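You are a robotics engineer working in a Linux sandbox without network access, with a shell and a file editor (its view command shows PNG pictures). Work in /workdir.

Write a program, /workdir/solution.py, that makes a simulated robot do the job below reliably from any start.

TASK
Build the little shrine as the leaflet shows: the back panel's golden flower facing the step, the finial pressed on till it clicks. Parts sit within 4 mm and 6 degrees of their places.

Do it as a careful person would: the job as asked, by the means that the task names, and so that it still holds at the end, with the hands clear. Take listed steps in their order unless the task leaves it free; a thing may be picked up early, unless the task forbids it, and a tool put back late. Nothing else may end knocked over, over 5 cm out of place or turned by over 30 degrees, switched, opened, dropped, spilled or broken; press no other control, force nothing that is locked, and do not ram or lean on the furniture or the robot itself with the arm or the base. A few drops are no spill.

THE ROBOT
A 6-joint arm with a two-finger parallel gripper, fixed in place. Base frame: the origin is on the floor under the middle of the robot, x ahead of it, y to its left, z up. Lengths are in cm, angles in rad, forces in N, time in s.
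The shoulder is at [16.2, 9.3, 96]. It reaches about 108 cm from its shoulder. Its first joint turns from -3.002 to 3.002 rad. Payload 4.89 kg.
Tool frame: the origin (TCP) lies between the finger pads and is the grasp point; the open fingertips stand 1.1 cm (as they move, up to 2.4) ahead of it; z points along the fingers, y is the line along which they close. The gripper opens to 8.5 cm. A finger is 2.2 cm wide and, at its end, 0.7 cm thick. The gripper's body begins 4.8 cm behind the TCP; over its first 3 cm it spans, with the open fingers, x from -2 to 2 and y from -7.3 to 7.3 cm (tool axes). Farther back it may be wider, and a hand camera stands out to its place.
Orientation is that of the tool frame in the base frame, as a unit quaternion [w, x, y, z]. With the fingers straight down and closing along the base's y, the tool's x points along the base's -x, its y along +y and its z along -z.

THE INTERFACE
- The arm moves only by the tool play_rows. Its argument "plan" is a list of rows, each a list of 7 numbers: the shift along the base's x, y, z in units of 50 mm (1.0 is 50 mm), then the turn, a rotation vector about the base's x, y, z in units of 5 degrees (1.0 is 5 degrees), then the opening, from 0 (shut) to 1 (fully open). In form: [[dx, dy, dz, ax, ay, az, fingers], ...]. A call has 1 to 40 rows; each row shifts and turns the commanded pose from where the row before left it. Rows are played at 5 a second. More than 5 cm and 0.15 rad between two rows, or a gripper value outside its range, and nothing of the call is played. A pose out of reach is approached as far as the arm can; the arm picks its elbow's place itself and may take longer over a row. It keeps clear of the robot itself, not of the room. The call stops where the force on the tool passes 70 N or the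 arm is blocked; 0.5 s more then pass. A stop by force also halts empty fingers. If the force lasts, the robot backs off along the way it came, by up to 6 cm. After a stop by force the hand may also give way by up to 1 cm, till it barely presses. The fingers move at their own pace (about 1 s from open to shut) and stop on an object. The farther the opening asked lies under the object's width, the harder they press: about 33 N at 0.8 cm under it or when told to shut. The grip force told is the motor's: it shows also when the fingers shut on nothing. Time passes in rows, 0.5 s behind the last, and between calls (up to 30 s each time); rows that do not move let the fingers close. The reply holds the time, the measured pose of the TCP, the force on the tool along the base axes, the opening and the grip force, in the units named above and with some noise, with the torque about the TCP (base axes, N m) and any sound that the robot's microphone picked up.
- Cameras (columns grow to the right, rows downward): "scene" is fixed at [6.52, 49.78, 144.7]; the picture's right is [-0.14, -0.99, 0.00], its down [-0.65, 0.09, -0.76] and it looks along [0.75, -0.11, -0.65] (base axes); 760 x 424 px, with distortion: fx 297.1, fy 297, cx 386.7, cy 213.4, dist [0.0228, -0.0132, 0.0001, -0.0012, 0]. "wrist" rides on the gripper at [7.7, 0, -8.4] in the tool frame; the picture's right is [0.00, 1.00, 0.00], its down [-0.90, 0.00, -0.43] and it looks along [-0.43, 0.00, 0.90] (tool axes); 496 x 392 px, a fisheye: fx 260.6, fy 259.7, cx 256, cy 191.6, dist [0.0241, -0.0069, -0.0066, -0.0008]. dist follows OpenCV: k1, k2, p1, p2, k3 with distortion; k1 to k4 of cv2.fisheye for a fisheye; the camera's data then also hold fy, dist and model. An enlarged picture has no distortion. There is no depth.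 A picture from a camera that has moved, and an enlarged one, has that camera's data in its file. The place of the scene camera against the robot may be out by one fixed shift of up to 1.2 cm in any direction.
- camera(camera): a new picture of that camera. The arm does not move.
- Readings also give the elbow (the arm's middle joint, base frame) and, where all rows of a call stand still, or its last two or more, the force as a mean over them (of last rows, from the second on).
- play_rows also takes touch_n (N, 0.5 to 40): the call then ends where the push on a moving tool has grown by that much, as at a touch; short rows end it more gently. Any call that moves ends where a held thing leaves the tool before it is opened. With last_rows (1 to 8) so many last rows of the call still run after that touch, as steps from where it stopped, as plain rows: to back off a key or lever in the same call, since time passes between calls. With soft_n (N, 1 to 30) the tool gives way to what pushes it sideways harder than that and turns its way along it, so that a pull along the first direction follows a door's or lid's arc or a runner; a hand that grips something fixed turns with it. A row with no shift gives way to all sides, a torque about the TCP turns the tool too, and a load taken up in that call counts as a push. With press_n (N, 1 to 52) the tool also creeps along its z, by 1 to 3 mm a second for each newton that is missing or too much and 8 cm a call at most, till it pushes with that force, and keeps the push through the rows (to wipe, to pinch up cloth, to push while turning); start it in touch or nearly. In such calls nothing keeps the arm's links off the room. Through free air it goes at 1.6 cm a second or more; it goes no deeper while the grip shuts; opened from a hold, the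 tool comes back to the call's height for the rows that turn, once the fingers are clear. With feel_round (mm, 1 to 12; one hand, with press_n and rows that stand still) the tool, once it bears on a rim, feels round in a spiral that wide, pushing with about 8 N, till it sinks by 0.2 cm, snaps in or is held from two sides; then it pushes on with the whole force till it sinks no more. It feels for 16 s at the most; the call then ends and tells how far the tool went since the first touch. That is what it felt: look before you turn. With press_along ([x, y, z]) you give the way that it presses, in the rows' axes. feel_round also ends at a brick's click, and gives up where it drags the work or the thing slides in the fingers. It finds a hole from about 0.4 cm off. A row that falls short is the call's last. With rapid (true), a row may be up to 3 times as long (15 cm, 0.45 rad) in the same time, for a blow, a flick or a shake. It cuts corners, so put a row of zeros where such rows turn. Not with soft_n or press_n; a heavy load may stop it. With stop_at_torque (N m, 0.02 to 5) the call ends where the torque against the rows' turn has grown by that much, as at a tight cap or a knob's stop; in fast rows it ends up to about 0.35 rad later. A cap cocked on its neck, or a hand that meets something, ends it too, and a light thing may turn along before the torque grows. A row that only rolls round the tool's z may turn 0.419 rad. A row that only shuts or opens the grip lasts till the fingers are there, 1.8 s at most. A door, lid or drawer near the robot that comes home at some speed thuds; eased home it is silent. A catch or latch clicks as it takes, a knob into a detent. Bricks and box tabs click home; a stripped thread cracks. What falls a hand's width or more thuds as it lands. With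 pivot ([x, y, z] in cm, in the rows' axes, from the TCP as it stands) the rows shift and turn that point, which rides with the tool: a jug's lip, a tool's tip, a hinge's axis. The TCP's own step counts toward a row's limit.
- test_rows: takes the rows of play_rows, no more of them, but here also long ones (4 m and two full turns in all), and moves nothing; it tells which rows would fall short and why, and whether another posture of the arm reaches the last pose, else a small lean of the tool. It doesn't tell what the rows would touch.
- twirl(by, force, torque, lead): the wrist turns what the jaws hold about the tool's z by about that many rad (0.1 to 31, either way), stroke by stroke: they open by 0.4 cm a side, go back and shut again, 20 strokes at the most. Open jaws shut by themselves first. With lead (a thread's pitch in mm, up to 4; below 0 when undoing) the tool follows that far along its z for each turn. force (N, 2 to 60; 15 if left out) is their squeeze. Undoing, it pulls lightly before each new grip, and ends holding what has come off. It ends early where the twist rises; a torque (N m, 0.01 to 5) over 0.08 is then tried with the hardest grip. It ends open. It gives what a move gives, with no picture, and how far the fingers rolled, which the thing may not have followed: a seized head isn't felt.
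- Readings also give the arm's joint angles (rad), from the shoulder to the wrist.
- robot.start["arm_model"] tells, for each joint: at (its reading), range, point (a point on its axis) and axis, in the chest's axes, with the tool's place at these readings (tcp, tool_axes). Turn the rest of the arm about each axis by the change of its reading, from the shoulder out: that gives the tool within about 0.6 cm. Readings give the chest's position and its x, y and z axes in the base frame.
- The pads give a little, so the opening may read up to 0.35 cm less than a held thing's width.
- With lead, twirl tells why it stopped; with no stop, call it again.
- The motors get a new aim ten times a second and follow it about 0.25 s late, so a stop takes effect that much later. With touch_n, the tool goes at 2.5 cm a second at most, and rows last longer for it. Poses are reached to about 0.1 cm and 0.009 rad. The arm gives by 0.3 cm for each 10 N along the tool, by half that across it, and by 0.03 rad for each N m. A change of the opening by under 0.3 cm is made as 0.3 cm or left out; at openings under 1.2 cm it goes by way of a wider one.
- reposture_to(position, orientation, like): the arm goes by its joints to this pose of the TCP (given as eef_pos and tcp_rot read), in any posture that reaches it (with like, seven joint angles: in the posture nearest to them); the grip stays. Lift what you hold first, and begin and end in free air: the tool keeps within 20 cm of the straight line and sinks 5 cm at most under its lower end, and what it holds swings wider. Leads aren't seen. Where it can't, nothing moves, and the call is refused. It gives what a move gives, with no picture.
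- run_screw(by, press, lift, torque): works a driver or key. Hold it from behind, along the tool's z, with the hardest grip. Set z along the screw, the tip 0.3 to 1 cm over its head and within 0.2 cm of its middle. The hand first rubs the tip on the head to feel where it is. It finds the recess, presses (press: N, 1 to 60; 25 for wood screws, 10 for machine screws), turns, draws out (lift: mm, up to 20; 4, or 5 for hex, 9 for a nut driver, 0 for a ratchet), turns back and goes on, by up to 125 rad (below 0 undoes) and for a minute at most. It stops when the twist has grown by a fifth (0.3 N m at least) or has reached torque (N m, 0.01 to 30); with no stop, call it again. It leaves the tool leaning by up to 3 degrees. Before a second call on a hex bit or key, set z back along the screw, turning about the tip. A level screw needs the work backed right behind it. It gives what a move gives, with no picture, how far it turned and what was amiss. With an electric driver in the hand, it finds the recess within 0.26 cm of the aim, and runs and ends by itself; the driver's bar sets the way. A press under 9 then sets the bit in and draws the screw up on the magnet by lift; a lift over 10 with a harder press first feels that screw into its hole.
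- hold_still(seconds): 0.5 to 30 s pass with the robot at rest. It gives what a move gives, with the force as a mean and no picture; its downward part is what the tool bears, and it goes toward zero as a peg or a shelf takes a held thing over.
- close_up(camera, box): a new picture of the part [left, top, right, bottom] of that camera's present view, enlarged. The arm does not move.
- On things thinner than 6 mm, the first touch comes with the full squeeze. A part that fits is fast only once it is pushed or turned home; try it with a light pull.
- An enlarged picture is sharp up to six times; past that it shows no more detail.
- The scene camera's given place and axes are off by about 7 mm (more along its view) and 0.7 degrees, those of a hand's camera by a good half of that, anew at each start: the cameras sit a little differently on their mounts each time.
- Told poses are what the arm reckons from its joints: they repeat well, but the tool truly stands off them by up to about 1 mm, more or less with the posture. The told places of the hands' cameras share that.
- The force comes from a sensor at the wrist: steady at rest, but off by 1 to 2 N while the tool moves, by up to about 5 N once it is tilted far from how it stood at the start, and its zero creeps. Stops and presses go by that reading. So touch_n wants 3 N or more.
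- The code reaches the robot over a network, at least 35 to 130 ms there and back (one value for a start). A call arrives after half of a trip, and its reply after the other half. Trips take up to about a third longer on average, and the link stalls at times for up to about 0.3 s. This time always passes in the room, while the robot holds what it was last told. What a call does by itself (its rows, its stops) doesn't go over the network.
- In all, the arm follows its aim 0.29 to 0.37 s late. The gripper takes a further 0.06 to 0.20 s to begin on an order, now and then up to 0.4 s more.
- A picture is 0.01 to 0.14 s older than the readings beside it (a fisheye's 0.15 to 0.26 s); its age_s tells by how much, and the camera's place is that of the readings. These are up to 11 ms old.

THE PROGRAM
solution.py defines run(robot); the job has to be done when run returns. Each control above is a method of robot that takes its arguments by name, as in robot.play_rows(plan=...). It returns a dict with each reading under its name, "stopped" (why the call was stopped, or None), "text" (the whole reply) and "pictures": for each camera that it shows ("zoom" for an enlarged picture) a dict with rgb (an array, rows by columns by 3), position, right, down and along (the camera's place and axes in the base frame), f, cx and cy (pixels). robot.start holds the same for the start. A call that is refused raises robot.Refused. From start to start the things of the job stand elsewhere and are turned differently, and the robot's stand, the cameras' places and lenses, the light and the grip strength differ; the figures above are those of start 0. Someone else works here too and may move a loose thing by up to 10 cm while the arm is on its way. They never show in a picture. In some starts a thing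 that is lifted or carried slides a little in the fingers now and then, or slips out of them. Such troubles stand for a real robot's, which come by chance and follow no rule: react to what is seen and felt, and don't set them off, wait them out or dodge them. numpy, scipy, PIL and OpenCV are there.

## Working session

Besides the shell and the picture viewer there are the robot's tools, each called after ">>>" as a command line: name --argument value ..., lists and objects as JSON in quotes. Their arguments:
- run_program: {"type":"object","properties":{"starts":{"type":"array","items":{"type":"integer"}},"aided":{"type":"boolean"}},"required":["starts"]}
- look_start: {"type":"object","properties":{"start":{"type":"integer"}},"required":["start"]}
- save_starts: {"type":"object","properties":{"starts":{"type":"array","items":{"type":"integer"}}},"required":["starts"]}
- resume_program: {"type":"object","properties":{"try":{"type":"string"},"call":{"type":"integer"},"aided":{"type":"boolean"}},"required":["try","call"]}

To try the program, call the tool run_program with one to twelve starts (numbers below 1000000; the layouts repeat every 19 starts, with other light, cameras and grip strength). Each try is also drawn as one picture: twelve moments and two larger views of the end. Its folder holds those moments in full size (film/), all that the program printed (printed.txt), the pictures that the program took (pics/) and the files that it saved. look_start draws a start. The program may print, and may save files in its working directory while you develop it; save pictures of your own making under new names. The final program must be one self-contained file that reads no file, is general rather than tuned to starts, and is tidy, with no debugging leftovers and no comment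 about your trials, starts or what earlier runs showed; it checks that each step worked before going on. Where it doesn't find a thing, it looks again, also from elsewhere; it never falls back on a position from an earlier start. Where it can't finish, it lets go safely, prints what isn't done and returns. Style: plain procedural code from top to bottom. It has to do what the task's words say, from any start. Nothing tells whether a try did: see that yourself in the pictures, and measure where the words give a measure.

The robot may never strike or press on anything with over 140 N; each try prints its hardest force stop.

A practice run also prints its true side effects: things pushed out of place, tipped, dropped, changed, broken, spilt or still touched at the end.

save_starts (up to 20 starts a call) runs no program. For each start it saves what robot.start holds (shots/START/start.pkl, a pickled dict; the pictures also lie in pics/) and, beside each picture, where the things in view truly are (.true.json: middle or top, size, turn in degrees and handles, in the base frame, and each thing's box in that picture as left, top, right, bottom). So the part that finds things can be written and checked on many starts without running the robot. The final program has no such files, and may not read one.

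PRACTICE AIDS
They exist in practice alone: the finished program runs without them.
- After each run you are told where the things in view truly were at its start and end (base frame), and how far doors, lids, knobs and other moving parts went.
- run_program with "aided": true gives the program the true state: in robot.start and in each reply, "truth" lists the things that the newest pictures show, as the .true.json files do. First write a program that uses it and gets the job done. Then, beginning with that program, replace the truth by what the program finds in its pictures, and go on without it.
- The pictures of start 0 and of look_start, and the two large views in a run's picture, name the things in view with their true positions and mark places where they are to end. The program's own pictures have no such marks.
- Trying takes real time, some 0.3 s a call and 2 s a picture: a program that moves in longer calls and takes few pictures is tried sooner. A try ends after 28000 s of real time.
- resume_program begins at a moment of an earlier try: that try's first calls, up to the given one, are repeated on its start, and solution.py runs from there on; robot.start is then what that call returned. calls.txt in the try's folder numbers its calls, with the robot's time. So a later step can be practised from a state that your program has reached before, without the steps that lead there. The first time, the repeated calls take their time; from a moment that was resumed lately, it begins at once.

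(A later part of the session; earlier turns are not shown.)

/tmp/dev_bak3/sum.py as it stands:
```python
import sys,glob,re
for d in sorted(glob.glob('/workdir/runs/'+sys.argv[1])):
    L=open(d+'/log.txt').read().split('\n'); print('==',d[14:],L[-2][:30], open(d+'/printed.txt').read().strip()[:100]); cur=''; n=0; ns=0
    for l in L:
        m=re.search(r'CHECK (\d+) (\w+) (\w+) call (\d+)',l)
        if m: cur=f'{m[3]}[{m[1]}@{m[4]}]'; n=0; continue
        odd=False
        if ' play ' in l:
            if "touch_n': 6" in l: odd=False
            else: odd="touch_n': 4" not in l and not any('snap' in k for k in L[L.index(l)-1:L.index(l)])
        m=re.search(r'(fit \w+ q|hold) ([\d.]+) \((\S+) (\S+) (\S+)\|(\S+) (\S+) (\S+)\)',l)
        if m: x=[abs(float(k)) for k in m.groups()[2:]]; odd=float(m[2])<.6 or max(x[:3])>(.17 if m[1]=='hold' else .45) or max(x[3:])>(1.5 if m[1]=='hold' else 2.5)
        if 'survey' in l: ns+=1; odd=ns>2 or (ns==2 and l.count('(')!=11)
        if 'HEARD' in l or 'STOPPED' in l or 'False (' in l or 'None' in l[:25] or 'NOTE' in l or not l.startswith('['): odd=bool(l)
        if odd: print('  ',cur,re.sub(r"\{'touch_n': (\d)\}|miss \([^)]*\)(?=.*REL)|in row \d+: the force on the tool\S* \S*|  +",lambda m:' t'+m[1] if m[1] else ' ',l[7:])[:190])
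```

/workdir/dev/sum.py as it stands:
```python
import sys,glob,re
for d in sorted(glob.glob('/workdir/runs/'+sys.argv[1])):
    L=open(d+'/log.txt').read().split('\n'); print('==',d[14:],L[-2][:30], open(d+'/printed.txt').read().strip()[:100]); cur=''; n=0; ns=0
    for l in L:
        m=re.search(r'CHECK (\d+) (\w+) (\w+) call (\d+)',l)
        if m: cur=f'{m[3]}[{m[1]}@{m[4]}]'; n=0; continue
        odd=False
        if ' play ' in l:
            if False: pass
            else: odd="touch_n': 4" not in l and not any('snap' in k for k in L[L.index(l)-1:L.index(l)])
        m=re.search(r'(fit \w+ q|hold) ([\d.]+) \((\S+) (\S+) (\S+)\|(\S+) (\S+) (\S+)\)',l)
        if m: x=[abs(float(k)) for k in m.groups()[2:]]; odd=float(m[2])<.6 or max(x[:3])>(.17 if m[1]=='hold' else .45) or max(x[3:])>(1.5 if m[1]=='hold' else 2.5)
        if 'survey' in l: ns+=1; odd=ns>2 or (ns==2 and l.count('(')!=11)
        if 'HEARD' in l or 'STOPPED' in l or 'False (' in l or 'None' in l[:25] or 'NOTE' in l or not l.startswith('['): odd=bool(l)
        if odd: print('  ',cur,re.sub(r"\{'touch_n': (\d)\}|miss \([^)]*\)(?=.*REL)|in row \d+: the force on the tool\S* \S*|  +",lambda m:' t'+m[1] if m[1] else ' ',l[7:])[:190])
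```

```bash
cd /workdir && wc -l dev/*.py && python dev/sum.py '018*'
```

```text
   32 dev/ba.py
   26 dev/base.py
   32 dev/cal1.py
   53 dev/collect.py
  135 dev/debug.py
   26 dev/dims.py
   21 dev/dims1.py
   28 dev/dims2.py
    8 dev/dims3.py
    2 dev/ed.py
   11 dev/exp.py
   12 dev/mont.py
   63 dev/off.py
  246 dev/p1_shapes.py
  126 dev/p2_arm.py
  187 dev/p3_vision.py
  568 dev/p4_job.py
    5 dev/show.py
   15 dev/sum.py
   72 dev/vis0.py
 1668 total
== 018_start3 [396.5] end 38.430575974 
     NOTE #1 fallen rail q 0.62 at [-8.5 1.6 0.3] lean 91 bottom 77.00 true-est [ 0.07 -0.06 -0.04] tilt 90 10s
   rail[0@80]  plan rail None NOTE
   rail[0@80]  NOTE rescue w 7.0 yaw -45 tilt 30d -> yaw -131 tilt 61u lean 0
   rail[0@80]  #2 fit rail q 0.59 (0.03 0.05 -0.05|0.9 -0.5 -0.2)
   rail[0@80]  NOTE put_down (74.86 -8.30 73.88|0.0 0.0 -40.8)
   rail[0@80]  NOTE #5 fallen rail q 0.85 at [ 0.1 -16.9 -0.7] lean 0 bottom 74.00 true-est [ 0.01 -0.1 0.06] tilt 0 10s
   rail[0@80]  plan rail yaw -41 tilt 15d -> yaw 49 tilt 15d NOTE
   rail[1@106]  lowered False (-0.02 -0.06 1.22|0.2 0.1 0.1) NOTE
   rail[1@106]  lowered False (0.02 -0.05 1.22|0.2 0.2 0.0) NOTE
   rail[1@106]  lowered False (-0.01 -0.05 1.21|0.0 0.1 -0.1) NOTE
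   rail[1@106]  lowered False (0.07 -0.06 1.20|0.0 0.1 -0.1) NOTE
   rail[1@106]  lowered False (-0.04 -0.04 1.33|-0.2 -0.1 0.0) NOTE
   rail[1@106]  lowered False (-0.01 -0.03 1.21|0.2 0.0 0.1) NOTE
   rail[1@106]  NOTE put_down (75.18 -8.47 73.88|0.4 -0.3 -40.1)
   rail[1@106]  #25 hold 0.88 (0.07 0.02 -0.47|-0.2 -1.8 0.4) 0.6 true-est [-0.11 0.03 0.06] tilt 2/2
   rail[1@106]  NOTE #27 fallen rail q 0.84 at [ 0.2 -16.8 -0.7] lean 1 bottom 74.00 true-est [-0.01 -0.05 0.07] tilt 0 10s
   rail[1@106]  plan rail yaw -40 tilt 15d -> yaw 49 tilt 15d NOTE
   rail[2@177]  #29 hold 0.87 (0.24 -0.04 -1.38|0.0 -4.4 -0.0) 0.6 true-est [-0.01 -0.06 -0.45] tilt 0/4
   rail[2@177]  lowered False (-0.01 -0.08 1.56|0.1 -0.2 0.2) NOTE
   rail[2@177]  #32 hold 0.84 (-0.06 -0.04 -0.33|0.1 2.6 -0.5) 0.6 true-est [-0.17 0.07 -0.07] tilt 5/3
   rail[2@177]  lowered False (0.04 -0.03 1.32|0.0 -0.2 -0.2) NOTE
```

```bash
cd /workdir && cat dev/p1_shapes.py dev/p2_arm.py
```

```text
"""Build the little shrine: back panel, rails, pillars, roof, tier, dome, finial.

Every part is found by fitting its edges to enlarged pictures of the hand camera, whose
mount is first calibrated on the plinth. Lengths are in cm; poses are 4x4 matrices.
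"""
from contextlib import suppress
from functools import lru_cache
from types import SimpleNamespace

import cv2
import numpy as np
from numpy.linalg import inv, norm
from scipy.spatial.transform import Rotation

DEG = np.pi / 180
TABLE_Z = 74.0
TRAY_Z = TABLE_Z + 0.5
PLINTH_Z = TABLE_Z + 3.0


class Unfinished(Exception):
    """The job cannot be carried on."""


class Slipped(Exception):
    """The held part has left the fingers."""


# ---------------------------------------------------------------- poses

def shift(x=0.0, y=0.0, z=0.0):
    T = np.eye(4)
    T[:3, 3] = x, y, z
    return T


def turn(x=0.0, y=0.0, z=0.0):
    T = np.eye(4)
    T[:3, :3] = Rotation.from_rotvec([x, y, z]).as_matrix()
    return T


def from_six(d):
    return shift(*d[:3]) @ turn(*d[3:])


def to_six(T):
    return np.r_[T[:3, 3], Rotation.from_matrix(T[:3, :3]).as_rotvec()]


def carry(T, points):
    return points @ T[:3, :3].T + T[:3, 3]


def yaw_of(T):
    return np.arctan2(-T[0, 1], T[1, 1])


def lean_of(T):
    return np.arccos(np.clip(T[2, 2], -1, 1))


def wrap(angle, period=2 * np.pi):
    return (angle + period / 2) % period - period / 2


def hand_turn(heading, tilt):
    """Fingers down, leaning by tilt towards the heading; the camera trails the heading."""
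    return turn(z=heading) @ turn(y=np.pi - tilt)


# ---------------------------------------------------------------- the parts
# boxes: (x, y, half x, half y, z from, z to); lathe: (z, radius), with the indices of the
# profile's soft bends in "smooth"; rings: (x, y, z, radius); loops: painted or cut outlines.
# A part's origin is the middle of its foot, the plinth's the middle of its top.

def slot(x, y, hx, hy):
    return [(x - hx, y - hy, 0), (x + hx, y - hy, 0), (x + hx, y + hy, 0), (x - hx, y + hy, 0)]


def border(y, hx, middle, hz, width):
    return [[(-a, y, middle - b), (a, y, middle - b), (a, y, middle + b), (-a, y, middle + b)]
            for a, b in ((hx, hz), (hx - width, hz - width))]


def petal(angle):
    c, s = np.cos(angle), np.sin(angle)
    return [(r * c - w * s, -0.3, 5.53 + r * s + w * c)
            for r, w in ((1.03, 0), (2.1, 0.465), (3.35, 0), (2.1, -0.465))]


def diamond(x, y):
    return [(x - 0.505, y, 3.1), (x, y, 4.24), (x + 0.505, y, 3.1), (x, y, 1.96)]


CORNERS = [(7.2, 5.2), (-7.2, 5.2), (7.2, -5.2), (-7.2, -5.2)]
SHAPES = {
    "plinth": dict(
        boxes=[(0, 0, 9.5, 7.49, -1.5, 0), (0, 0, 10.05, 8.05, -2.85, -1.5), (0, -8.96, 3.5, 0.91, -2.9, -2.2)],
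        rings=[(x, y, 0, 0.61) for x, y in CORNERS],
        loops=[slot(0, 5.2, 5.55, 0.32), slot(7.2, 0, 0.32, 3.54), slot(-7.2, 0, 0.32, 3.54)]),
    "panel": dict(
        boxes=[(0, 0, 5.49, 0.295, 0.12, 9.78)],
        paint=dict(loops=border(-0.3, 5.115, 5.5, 3.965, 0.185) + [petal(k * 30 * DEG) for k in range(12)])),
    "rail": dict(
        boxes=[(0, 0, 3.49, 0.295, 0.12, 4.78)],
        paint=dict(loops=[k for y in (-0.3, 0.3) for k in border(y, 3.38, 3.1, 1.6, 0.18)]
                   + [diamond(k * 1.155, y) for y in (-0.3, 0.3) for k in range(-2, 3)])),
    "pillar": dict(
        lathe=[(0, 0.45), (0.3, 0.6), (1.199, 0.6), (1.2, 1.105), (2.0, 1.105), (2.4, 0.76), (2.88, 0.96),
               (3.4, 0.81), (8.5, 0.81), (9.0, 0.96), (9.5, 0.76), (10.1, 1.105), (10.7, 1.105),
               (10.701, 0.49), (11.66, 0.49), (12.5, 0.08)],
        smooth=(1, 6, 7, 8, 9, 11, 14),
        rings=[(0, 0, z + dz, 0.84) for z in (3.7, 6.0, 8.21) for dz in (-0.08, 0.08)]),
    "roof": dict(
        boxes=[(0, 0, 9.2, 7.19, 0, 0.8), (0, 0, 5.18, 3.96, 0.8, 1.4), (0, 0, 2.8, 2.8, 1.4, 3.3),
               (0, 0, 0.6, 0.6, 3.3, 4.15)],
        rings=[(x, y, 0.8, 0.56) for x, y in CORNERS]),
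    "tier": dict(
        boxes=[(0, 0, 2.3, 2.3, 0, 1.3), (0, 0, 2.1, 2.1, 1.3, 1.9)],
        lathe=[(1.9, 0.5), (2.7, 0.5), (2.9, 0.36)], smooth=(1,)),
    "dome": dict(
        lathe=[(0, 1.94), (0.45, 2.07), (1.15, 2.06), (1.95, 1.72), (2.52, 0.7), (2.6, 0.3),
               (3.25, 0.3), (3.4, 0.2)],
        smooth=(1, 2, 3, 4, 6)),
    "finial": dict(
        lathe=[(0, 0.89), (0.98, 0.79), (1.1, 0.92), (2.05, 0.955), (2.56, 0.4), (2.86, 0.555), (3.6, 0.11)]),
}


def is_inside(shape, P, margin=-0.01):
    """Which of the points (in the shape's frame) lie in the shape grown by the margin."""
    x, y, z = P[..., 0], P[..., 1], P[..., 2]
    hit = np.zeros(x.shape, bool)
    for bx, by, hx, hy, z0, z1 in shape.get("boxes", ()):
        hit |= ((abs(x - bx) < hx + margin) & (abs(y - by) < hy + margin)
                & (z > z0 - margin) & (z < z1 + margin))
    if "lathe" in shape:
        zs, radii = np.array(shape["lathe"]).T
        hit |= (np.hypot(x, y) < np.interp(z, zs, radii) + margin) & (z > zs[0] - margin) & (z < zs[-1] + margin)
    return hit


def is_hidden(shape, P, eye, margin):
    """From which of the points the shape blocks the way to the eye (all in the shape's frame)."""
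    way = eye - P + 1e-9

    def crossing(x, y, hx, hy, z0, z1):
        a = (np.array([x - hx, y - hy, z0]) - margin - P) / way
        b = (np.array([x + hx, y + hy, z1]) + margin - P) / way
        return np.minimum(a, b).max(1).clip(min=0), np.maximum(a, b).min(1).clip(max=1)

    hidden = np.zeros(len(P), bool)
    for box in shape.get("boxes", ()):
        hidden |= np.less(*crossing(*box))
    if "lathe" in shape:
        zs, radii = np.array(shape["lathe"]).T
        enter, leave = crossing(0, 0, radii.max(), radii.max(), zs[0], zs[-1])
        near = enter < leave
        steps = enter[near, None] + np.outer((leave - enter)[near], np.linspace(0.1, 1, 20) ** 2)
        hidden[near] |= is_inside(shape, P[near, None] + steps[..., None] * way[near, None], margin).any(1)
    return hidden


def line_marks(a, b, gap):
    a, b = np.array(a, float), np.array(b, float)
    length = norm(b - a)
    n = max(1, round(length / gap))
    return np.c_[a + np.outer((np.arange(n) + 0.5) / n, b - a), np.tile((b - a) / length, (n, 1))]


def ring_marks(x, y, z, radius, gap):
    a = np.linspace(0, 2 * np.pi, max(8, int(2 * np.pi * radius / gap)), endpoint=False)
    return np.c_[x + radius * np.cos(a), y + radius * np.sin(a), z + 0 * a, -np.sin(a), np.cos(a), 0 * a]


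def fixed_marks(shape, gap):
    """Points, each with its direction, on the edges that do not depend on the viewpoint."""
    known = shape.setdefault("marks", {})
    if gap not in known:
        loops, marks = list(shape.get("loops", ())), []
        for x, y, hx, hy, z0, z1 in shape.get("boxes", ()):
            corners = [k[:2] for k in slot(x, y, hx, hy)]
            loops += [[(*k, z) for k in corners] for z in (z0, z1)]
            marks += [line_marks((*k, z0), (*k, z1), gap) for k in corners]
        marks += [line_marks(a, b, gap) for k in loops for a, b in zip(k, k[1:] + k[:1])]
        marks += [ring_marks(*k, gap) for k in shape.get("rings", ())]
        marks += [ring_marks(0, 0, z, r, gap) for i, (z, r) in enumerate(shape.get("lathe", ()))
                  if i not in shape.get("smooth", ())]
        known[gap] = np.vstack(marks)
    return known[gap]


def skin(shape):
    """Points on all of the shape's edges and bulges."""
    if "skin" not in shape:
        rings = [ring_marks(0, 0, z, r, 0.5) for z, r in shape.get("lathe", ())]
        shape["skin"] = np.vstack([fixed_marks(shape, 0.5), *rings])[:, :3]
    return shape["skin"]


def middle_of(shape, T):
    return carry(T, (skin(shape).min(0) + skin(shape).max(0)) / 2)


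def size_of(shape):
    return norm(np.ptp(skin(shape), axis=0)) / 2


def bottom_of(shape, T):
    return carry(T, skin(shape))[:, 2].min()


def resting(shape, R, point):
    """The pose of the shape, turned so, with its middle over the point and its bottom at that height."""
    return shift(*point - np.r_[middle_of(shape, R)[:2], bottom_of(shape, R)]) @ R


def level_frame(shape, T):
    """The frame with level axes at the shape's middle, as the shape sees it."""
    return inv(T) @ shift(*middle_of(shape, T))


def overlap(a, A, b, B, margin):
    """Whether two shapes come closer to each other than the margin."""
    return norm((A - B)[:3, 3]) < 34 and (is_inside(a, carry(inv(A) @ B, skin(b)), margin).any()
                                          or is_inside(b, carry(inv(B) @ A, skin(a)), margin).any())


def outline_marks(shape, eye, gap):
    """The same for the outline of a turned shape, as it shows from the eye."""
    profile, marks, limits = shape.get("lathe", ()), [], []
    away, bearing = max(np.hypot(*eye[:2]), 1e-6), np.arctan2(eye[1], eye[0])
    for (z0, r0), (z1, r1) in zip(profile, profile[1:]):
        limits.append((r0 + (r1 - r0) / (z1 - z0) * (eye[2] - z0)) / away)
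        if abs(limits[-1]) < 1 and z1 - z0 > 0.05:
            for a in bearing + np.arccos(limits[-1]) * np.array([-1, 1]):
                c, s = np.cos(a), np.sin(a)
                marks.append(line_marks((r0 * c, r0 * s, z0), (r1 * c, r1 * s, z1), gap))
    for i in shape.get("smooth", ()):
        ring = ring_marks(0, 0, *profile[i], gap)
        facing = np.cos(np.arctan2(ring[:, 1], ring[:, 0]) - bearing)
        marks.append(ring[(facing > limits[i - 1]) != (facing > limits[i])])
    return marks


# ---------------------------------------------------------------- the arm

BASE_AXIS = np.array([6.0, 0.0, 96.0])
UPPER_ARM, FOREARM, SIDE_OFFSET, WRIST_LINK, HAND_LENGTH = 42.5, 39.2, 13.4, 10.0, 24.2
FULL_OPENING = 8.5

arm = SimpleNamespace(robot=None, pose=None, aim=None, width=None, opening=1.0, held_width=0.0, heard="", reply=None)


def reachable(T, spare=0.5):
    """Whether the arm gets the tool to this pose with some cm of its stretch to spare."""
    x, z = T[:3, 0], T[:3, 2]
    wrist = T[:3, 3] - HAND_LENGTH * z - BASE_AXIS
    away = np.hypot(*wrist[:2])
    if away < 25:
        return False
    swing = np.arctan2(wrist[1], wrist[0]) - np.arcsin(SIDE_OFFSET / away)
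    side = np.array([-np.sin(swing), np.cos(swing), 0])
    link = np.cross(z, side)
    if norm(link) < 0.35:
        return False
    link /= norm(link)
    stretch = norm(wrist - WRIST_LINK * link - SIDE_OFFSET * side)
    roll = np.arctan2(np.cross(-link, x) @ z, -link @ x)
    return 19 < stretch < UPPER_ARM + FOREARM - spare and abs(roll) < 2.95 and abs(yaw_of(T) - swing) < np.pi


def within_reach(T):
    """The pose, drawn towards the middle of the arm's range as far as that is needed."""
    way = T[:2, 3] - BASE_AXIS[:2]
    way *= 60 / norm(way) - 1
    for share in np.linspace(0, 1, 60):
        if reachable(shift(*share * way) @ T):
            return shift(*share * way) @ T
    return T


def read(reply):
    w, x, y, z = reply["tcp_rot"]
    arm.pose = shift(*reply["eef_pos"]) @ turn(*Rotation.from_quat([x, y, z, w]).as_rotvec())
    arm.width, arm.reply = reply["gripper_width"], reply
    arm.heard += str(reply.get("heard", ""))
    return reply


def between(A, B, stride):
    """Poses along the straight way from A to B; the heading never passes the wrist's stop."""
    a, b = yaw_of(A), yaw_of(B)
    start = turn(z=-a) @ shift(*-A[:3, 3]) @ A
    lean = to_six(turn(z=-b) @ shift(*-B[:3, 3]) @ B @ inv(start))[3:]
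    way = B[:3, 3] - A[:3, 3]
    n = int(np.ceil(max(1, norm(way) / stride - 1e-6, (abs(b - a) + norm(lean)) / 0.14)))
    return [shift(*A[:3, 3] + way * s) @ turn(z=a + (b - a) * s) @ turn(*lean * s) @ start
            for s in np.arange(1, n + 1) / n]


def play(poses, **options):
    """Lead the tool through the poses; says whether it got to the last one."""
    for first in range(0, len(poses), 40):
        rows = []
        for T in poses[first:first + 40]:
            change = np.r_[(T - arm.aim)[:3, 3] / 5, to_six(T @ inv(arm.aim))[3:] / (5 * DEG), arm.opening]
            rows.append(change.tolist())
            arm.aim = T
        reply = read(arm.robot.play_rows(plan=rows, **options))
        miss = to_six(inv(arm.aim) @ arm.pose)
        short = reply["stopped"] or norm(miss[:3]) > 0.4 or norm(miss[3:]) > 2 * DEG
        if short:
            arm.aim = arm.pose
        if arm.held_width and (arm.width < arm.held_width - 0.4 or "left the tool" in str(reply["stopped"])):
            raise Slipped
        if short:
            return False
    return True


def path(*stops, stride=4.0):
    """Poses from stop to stop in straight lines, with a pause at each."""
    poses, last = [], arm.aim
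    for T in stops:
        if not np.allclose(last, T):
            poses += between(last, T, stride) + [T, T]
        last = T
    return poses


def go(*stops, stride=4.0, **options):
    return play(path(*stops, stride=stride), **options)


def settle(T, point=np.zeros(3)):
    """Nudge the tool till it stands at the pose, and above all this point of it where the pose puts it."""
    for _ in range(4):
        twist = to_six(T @ inv(arm.pose))[3:]
        twist *= norm(twist) > 0.45 * DEG
        miss = carry(T, point) - carry(arm.pose, point) - np.cross(twist, arm.pose[:3, :3] @ point)
        if not twist.any() and abs(miss @ T[:3, :3]).max() < 0.06:
            break
        go(shift(*arm.aim[:3, 3] + miss) @ turn(*twist) @ shift(*-arm.aim[:3, 3]) @ arm.aim)


def grip(width):
    arm.opening = float(np.clip(width / FULL_OPENING, 0, 1))
    play([arm.aim] * 3)


def tip_length(width):
    """How far the fingertips stand ahead of the TCP at this opening."""
    return 1.1 + 5.36 * (np.sqrt(1 - ((width / 2 - 0.5) / 5.715) ** 2) - 0.754)


@lru_cache
def hand_shape(width, with_camera=False):
    """The hand as boxes in the tool frame: body, the block on its back, camera, pads and finger links."""
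    tip, half = tip_length(width), width / 2
    boxes = [(0, 0, 2.0, 4.2, -10, -4.8), (0, 0, 3.8, 3.8, -16, -9.5), (-4.3, 0, 1.2, 1.7, -12.5, -8.4)]
    if with_camera:
        boxes.append((7.0, 0, 3.4, 1.8, -12, -7.5))
    for s in (-1, 1):
        boxes += [(0, s * (half + 0.35), 1.1, 0.35, tip - 3.8, tip),
                  (0, s * (half + 1.0), 0.8, 0.4, tip - 3.8, tip - 0.5),
                  (0, s * (half + 1.5), 1.5, 1.5, tip - 6.0, tip - 3.3),
                  (0, s * (4.0 + half * 0.1), 1.9, 2.6 + half * 0.1, -8.5, -4.0)]
    return dict(boxes=boxes)
```

```bash
cd /workdir && cat dev/p3_vision.py
```

```text
# ---------------------------------------------------------------- seeing

DIRECTIONS = 12

camera = SimpleNamespace(lens=None, place=None, error=np.eye(4))


def told_pose(picture):
    axes = np.c_[picture["right"], picture["down"], picture["along"]]
    return shift(*picture["position"]) @ turn(*Rotation.from_matrix(axes).as_rotvec())


def make_view(picture, width):
    told = told_pose(picture)
    tool = told @ inv(camera.place)
    tone = cv2.GaussianBlur(np.log(picture["rgb"].astype(np.float32) + 25), (0, 0), 0.7)
    return SimpleNamespace(rgb=picture["rgb"], tone=tone, f=picture["f"], middle=(picture["cx"], picture["cy"]),
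                           told=told, tool=tool, hand=(hand_shape(round(width, 1)), tool),
                           unexplained=np.ones(tone.shape[:2], np.float32))


def take_view(point, radius):
    """An enlarged picture of the hand camera that takes in this much round the point."""
    lens = camera.lens
    P = carry(inv(arm.pose @ camera.place @ camera.error), np.array(point))
    angle = np.arctan2(np.hypot(*P[:2]), P[2])
    bent = angle * np.polyval([*lens["dist"][::-1], 1], angle ** 2)
    height, width = lens["rgb"].shape[:2]
    half = np.clip(lens["f"] * np.arctan(radius / norm(P)), 41, height / 2)
    middle = np.array([lens["cx"], lens["cy"]]) + lens["f"] * bent * P[:2] / (np.hypot(*P[:2]) + 1e-9)
    middle = np.clip(middle, half, np.array([width, height]) - half)
    box = [int(k) for k in (*(middle - half), *(middle + half))]
    return make_view(arm.robot.close_up(camera="wrist", box=box)["pictures"]["zoom"], arm.width)


def only_near(view, colour, reach):
    """The view with its edges wiped out wherever the colour is not within reach (pixels)."""
    r, g, b = cv2.GaussianBlur(view.rgb.astype(np.float32), (0, 0), 0.7).transpose(2, 0, 1)
    mask = (g > 1.08 * r + 2) & (g > b) if colour == "green" else (r > 2.1 * g + 8) & (r > 2 * b)
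    far = cv2.distanceTransform((~mask).astype(np.uint8), cv2.DIST_L2, 3)
    keep = np.clip(2 - far / float(reach), 0, 1)[..., None]
    return SimpleNamespace(**{**vars(view), "tone": keep * view.tone + (1 - keep) * cv2.GaussianBlur(view.tone, (0, 0), 8)})


def project(view, P, error=None):
    Q = carry(inv(view.told @ (camera.error if error is None else error)), P)
    return Q[..., :2] / np.maximum(Q[..., 2:], 0.1) * view.f + view.middle


def pixels_per_cm(view, T):
    return view.f / norm(T[:3, 3] - view.told[:3, 3])


def seen_marks(view, shape, T, gap, others=(), lowest=-np.inf):
    """The shape's edge points that the view should show, with their pixels and their normals there."""
    eye = (view.told @ camera.error)[:3, 3]
    own_eye = carry(inv(T), eye)
    marks = np.vstack([fixed_marks(shape, gap), *outline_marks(shape, own_eye, gap)])
    if "paint" in shape and abs(own_eye[1]) > 0.2 * norm(own_eye):
        marks = np.vstack([marks, fixed_marks(shape["paint"], gap)])
    marks = marks[(marks[:, 2] > lowest) & ~is_hidden(shape, marks[:, :3], own_eye, -0.012)]
    for other, place in (view.hand, *others):
        back = inv(place)
        marks = marks[~is_hidden(other, carry(back @ T, marks[:, :3]), carry(back, eye), 0.06)]
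    at = project(view, carry(T, marks[:, :3]))
    along = project(view, carry(T, marks[:, :3] + 0.01 * marks[:, 3:])) - at
    length = norm(along, axis=1)
    keep = ((at > 4).all(1) & (at < np.array(view.tone.shape[1::-1]) - 5).all(1)
            & (length > 0.002 * pixels_per_cm(view, T)))
    return marks[keep, :3], at[keep], along[keep, ::-1] / length[keep, None] * [-1, 1]


def discount(view, shapes):
    """Mark the edges that these shapes account for, so that nothing else is fitted to them."""
    for shape, T in shapes:
        for u, v in seen_marks(view, shape, T, 0.125, [k for k in shapes if k[1] is not T])[1]:
            cv2.circle(view.unexplained, (round(u), round(v)), 2, 0, -1)


def rarity(normal):
    """Weights that keep many parallel edge points from outvoting the few across them."""
    doubled = (normal @ [1, 1j]) ** 2
    alike = np.exp(4 * (np.outer(doubled, doubled.conj()).real - 1)).sum(1)
    return alike ** -0.7 / np.sum(alike ** -0.7)


def find_edges(view, at, normal, reach):
    """For each pixel the way along its normal to the likeliest edge, and how clear that edge is."""
    steps = np.arange(-reach - 1, reach + 1.1, 0.5)
    tone = 0
    for side in (-1.5, 0, 1.5):
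        Q = at[:, None] + steps[:, None] * normal[:, None] + side * normal[:, None, ::-1] * [1, -1]
        tone = tone + cv2.remap(view.tone, Q.astype(np.float32), None, cv2.INTER_LINEAR,
                                borderMode=cv2.BORDER_REPLICATE) / 3
    slope, steps = norm(tone[:, 2:] - tone[:, :-2], axis=2), steps[2:-2]
    a, b, c = slope[:, :-2], slope[:, 1:-1], slope[:, 2:]
    merit = ((b >= a) & (b > c)) * np.sqrt(b) * np.exp(-0.85 * (steps / reach) ** 2)
    best = np.arange(len(at)), merit.argmax(1)
    a, b, c = a[best], b[best], c[best]
    way = steps[best[1]] + 0.5 * np.clip(0.5 * (a - c) / np.minimum(a - 2 * b + c, -1e-9), -1, 1)
    u, v = at.round().astype(int).T
    return way, np.clip((b - 0.02) / 0.06, 0, 1) * (merit[best] > 0) * view.unexplained[v, u]


def match(view, shape, T, reach, others=(), lowest=-np.inf):
    """Pair the shape's edge points with the picture's edges within reach (cm)."""
    scale = pixels_per_cm(view, T)
    gap = float(2 ** np.round(np.log2(5 / scale)))
    P, at, normal = seen_marks(view, shape, T, gap, others, lowest)
    way, clear = find_edges(view, at, normal, max(2.5, round(reach * scale))) if len(P) else np.zeros((2, 0))
    slack, share = max(0.9, 0.035 * scale), rarity(normal) * len(P) / (len(P) + 5)
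    return SimpleNamespace(view=view, P=P, at=at + way[:, None] * normal, normal=normal,
                           weight=30 * share * clear / slack ** 2, spread=np.full(len(P), slack + 0.5 * reach * scale),
                           quality=share @ (clear * np.exp(-0.5 * (way / slack) ** 2)))


def adjust(pairings, prior, d, doubt, rounds=3, about=np.eye(4)):
    """Robust least squares for d: the pose's change from the prior and, if d is longer, the camera's error."""
    def misses(d):
        T, error = prior @ about @ from_six(d[:6]) @ inv(about), from_six(d[6:]) if len(d) > 6 else None
        return np.concatenate([((project(k.view, carry(T, k.P), error) - k.at) * k.normal).sum(1) for k in pairings])

    weight, spread = np.concatenate([(k.weight, k.spread) for k in pairings], axis=1)
    stiff = np.diag(1 / np.square(doubt))
    for left in range(rounds, 0, -1):
        now = misses(d)
        slopes = np.array([misses(d + 1e-4 * axis) - now for axis in np.eye(len(d))]) / 1e-4
        pull = slopes * weight / (1 + (now / (spread * 1.5 ** max(0, left - 3))) ** 2) ** 2
        d = d - np.linalg.solve(pull @ slopes.T + stiff, pull @ now + stiff @ d)
    return d


def fit(view, shape, T, doubt, others=(), lowest=-np.inf, reach=0.25, prior=None, about=None, also=()):
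    """Refine a pose on the edges of the view (and of those also given), within the doubt of the prior.
    The doubt is given per axis of a frame that rides with the shape (about; else a level one).

    Returns the pose and the share of the shape's edges that the picture confirms."""
    prior = T if prior is None else prior
    about = level_frame(shape, prior) if about is None else about
    d = to_six(inv(prior @ about) @ T @ about)
    for share in (1, 1, 0.6, 0.3, 0.1):
        d = adjust([match(k, shape, T, reach * share, others, lowest) for k in (view, *also)], prior, d, doubt, about=about)
        T = prior @ about @ from_six(d) @ inv(about)
    return T, np.mean([match(k, shape, T, 0, others, lowest).quality for k in (view, *also)])


def edge_maps(view, slack):
    """Per direction, how clearly an edge lies within the slack (pixels), less the clutter round it."""
    gx, gy = (cv2.Sobel(view.tone, cv2.CV_32F, *k) / 8 for k in ((1, 0), (0, 1)))
    xx, xy, yy = (gx * gx).sum(2), (gx * gy).sum(2), (gy * gy).sum(2)
    maps, size = [], 2 * int(slack) + 1
    for angle in np.arange(DIRECTIONS) * np.pi / DIRECTIONS:
        c, s = float(np.cos(angle)), float(np.sin(angle))
        across = np.sqrt(abs(c * c * xx + 2 * c * s * xy + s * s * yy))
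        along = np.sqrt(abs(s * s * xx - 2 * c * s * xy + c * c * yy))
        edge = np.clip((across - 1.5 * along - 0.01) / 0.06, 0, 1) * view.unexplained
        edge = cv2.GaussianBlur(cv2.dilate(edge, np.ones((size, size))), (0, 0), 0.5 * slack)
        maps.append(np.pad((edge - 0.8 * cv2.GaussianBlur(edge, (0, 0), 4 * slack + 3))[1:-1, 1:-1], 1))
    return np.array(maps)


def scan(view, shape, poses, shifts, step, others=(), lowest=-np.inf):
    """Try each pose with each of the shifts; returns every pose at its best shift, the likeliest first."""
    maps = edge_maps(view, max(1, 0.6 * step * pixels_per_cm(view, poses[0])))
    height, width = maps.shape[1:]
    back = inv(view.told @ camera.error)
    moves = (shifts @ back[:3, :3].T).astype(np.float32)
    found = []
    for T in poses:
        P, _, normal = seen_marks(view, shape, T, 0.25, others, lowest)
        if len(P) < 12:
            continue
        some = np.linspace(0, len(P) - 1, min(len(P), 150)).astype(int)
        Q = carry(back @ T, P[some]).astype(np.float32)
        layer = np.round(np.arctan2(normal[some, 1], normal[some, 0]) / np.pi * DIRECTIONS).astype(int) % DIRECTIONS
        zoom = np.float32(view.f) / (Q[:, 2] + moves[:, 2:])
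        u = ((Q[:, 0] + moves[:, :1]) * zoom + np.float32(view.middle[0] + 0.5)).clip(0, width - 1).astype(int)
        v = ((Q[:, 1] + moves[:, 1:2]) * zoom + np.float32(view.middle[1] + 0.5)).clip(0, height - 1).astype(int)
        scores = maps[layer, v, u] @ rarity(normal[some]) * len(some) / (len(some) + 15)
        found.append((scores.max(), shift(*shifts[scores.argmax()]) @ T))
    return [T for _, T in sorted(found, key=lambda k: -k[0])]


def grid(half, step, axes=np.eye(3)[:2]):
    """Shifts over a square in the plane of the two axes."""
    line = np.arange(-int(half / step + 1e-6), int(half / step + 1e-6) + 1) * step
    return np.stack(np.meshgrid(line, line), -1).reshape(-1, 2) @ axes
```

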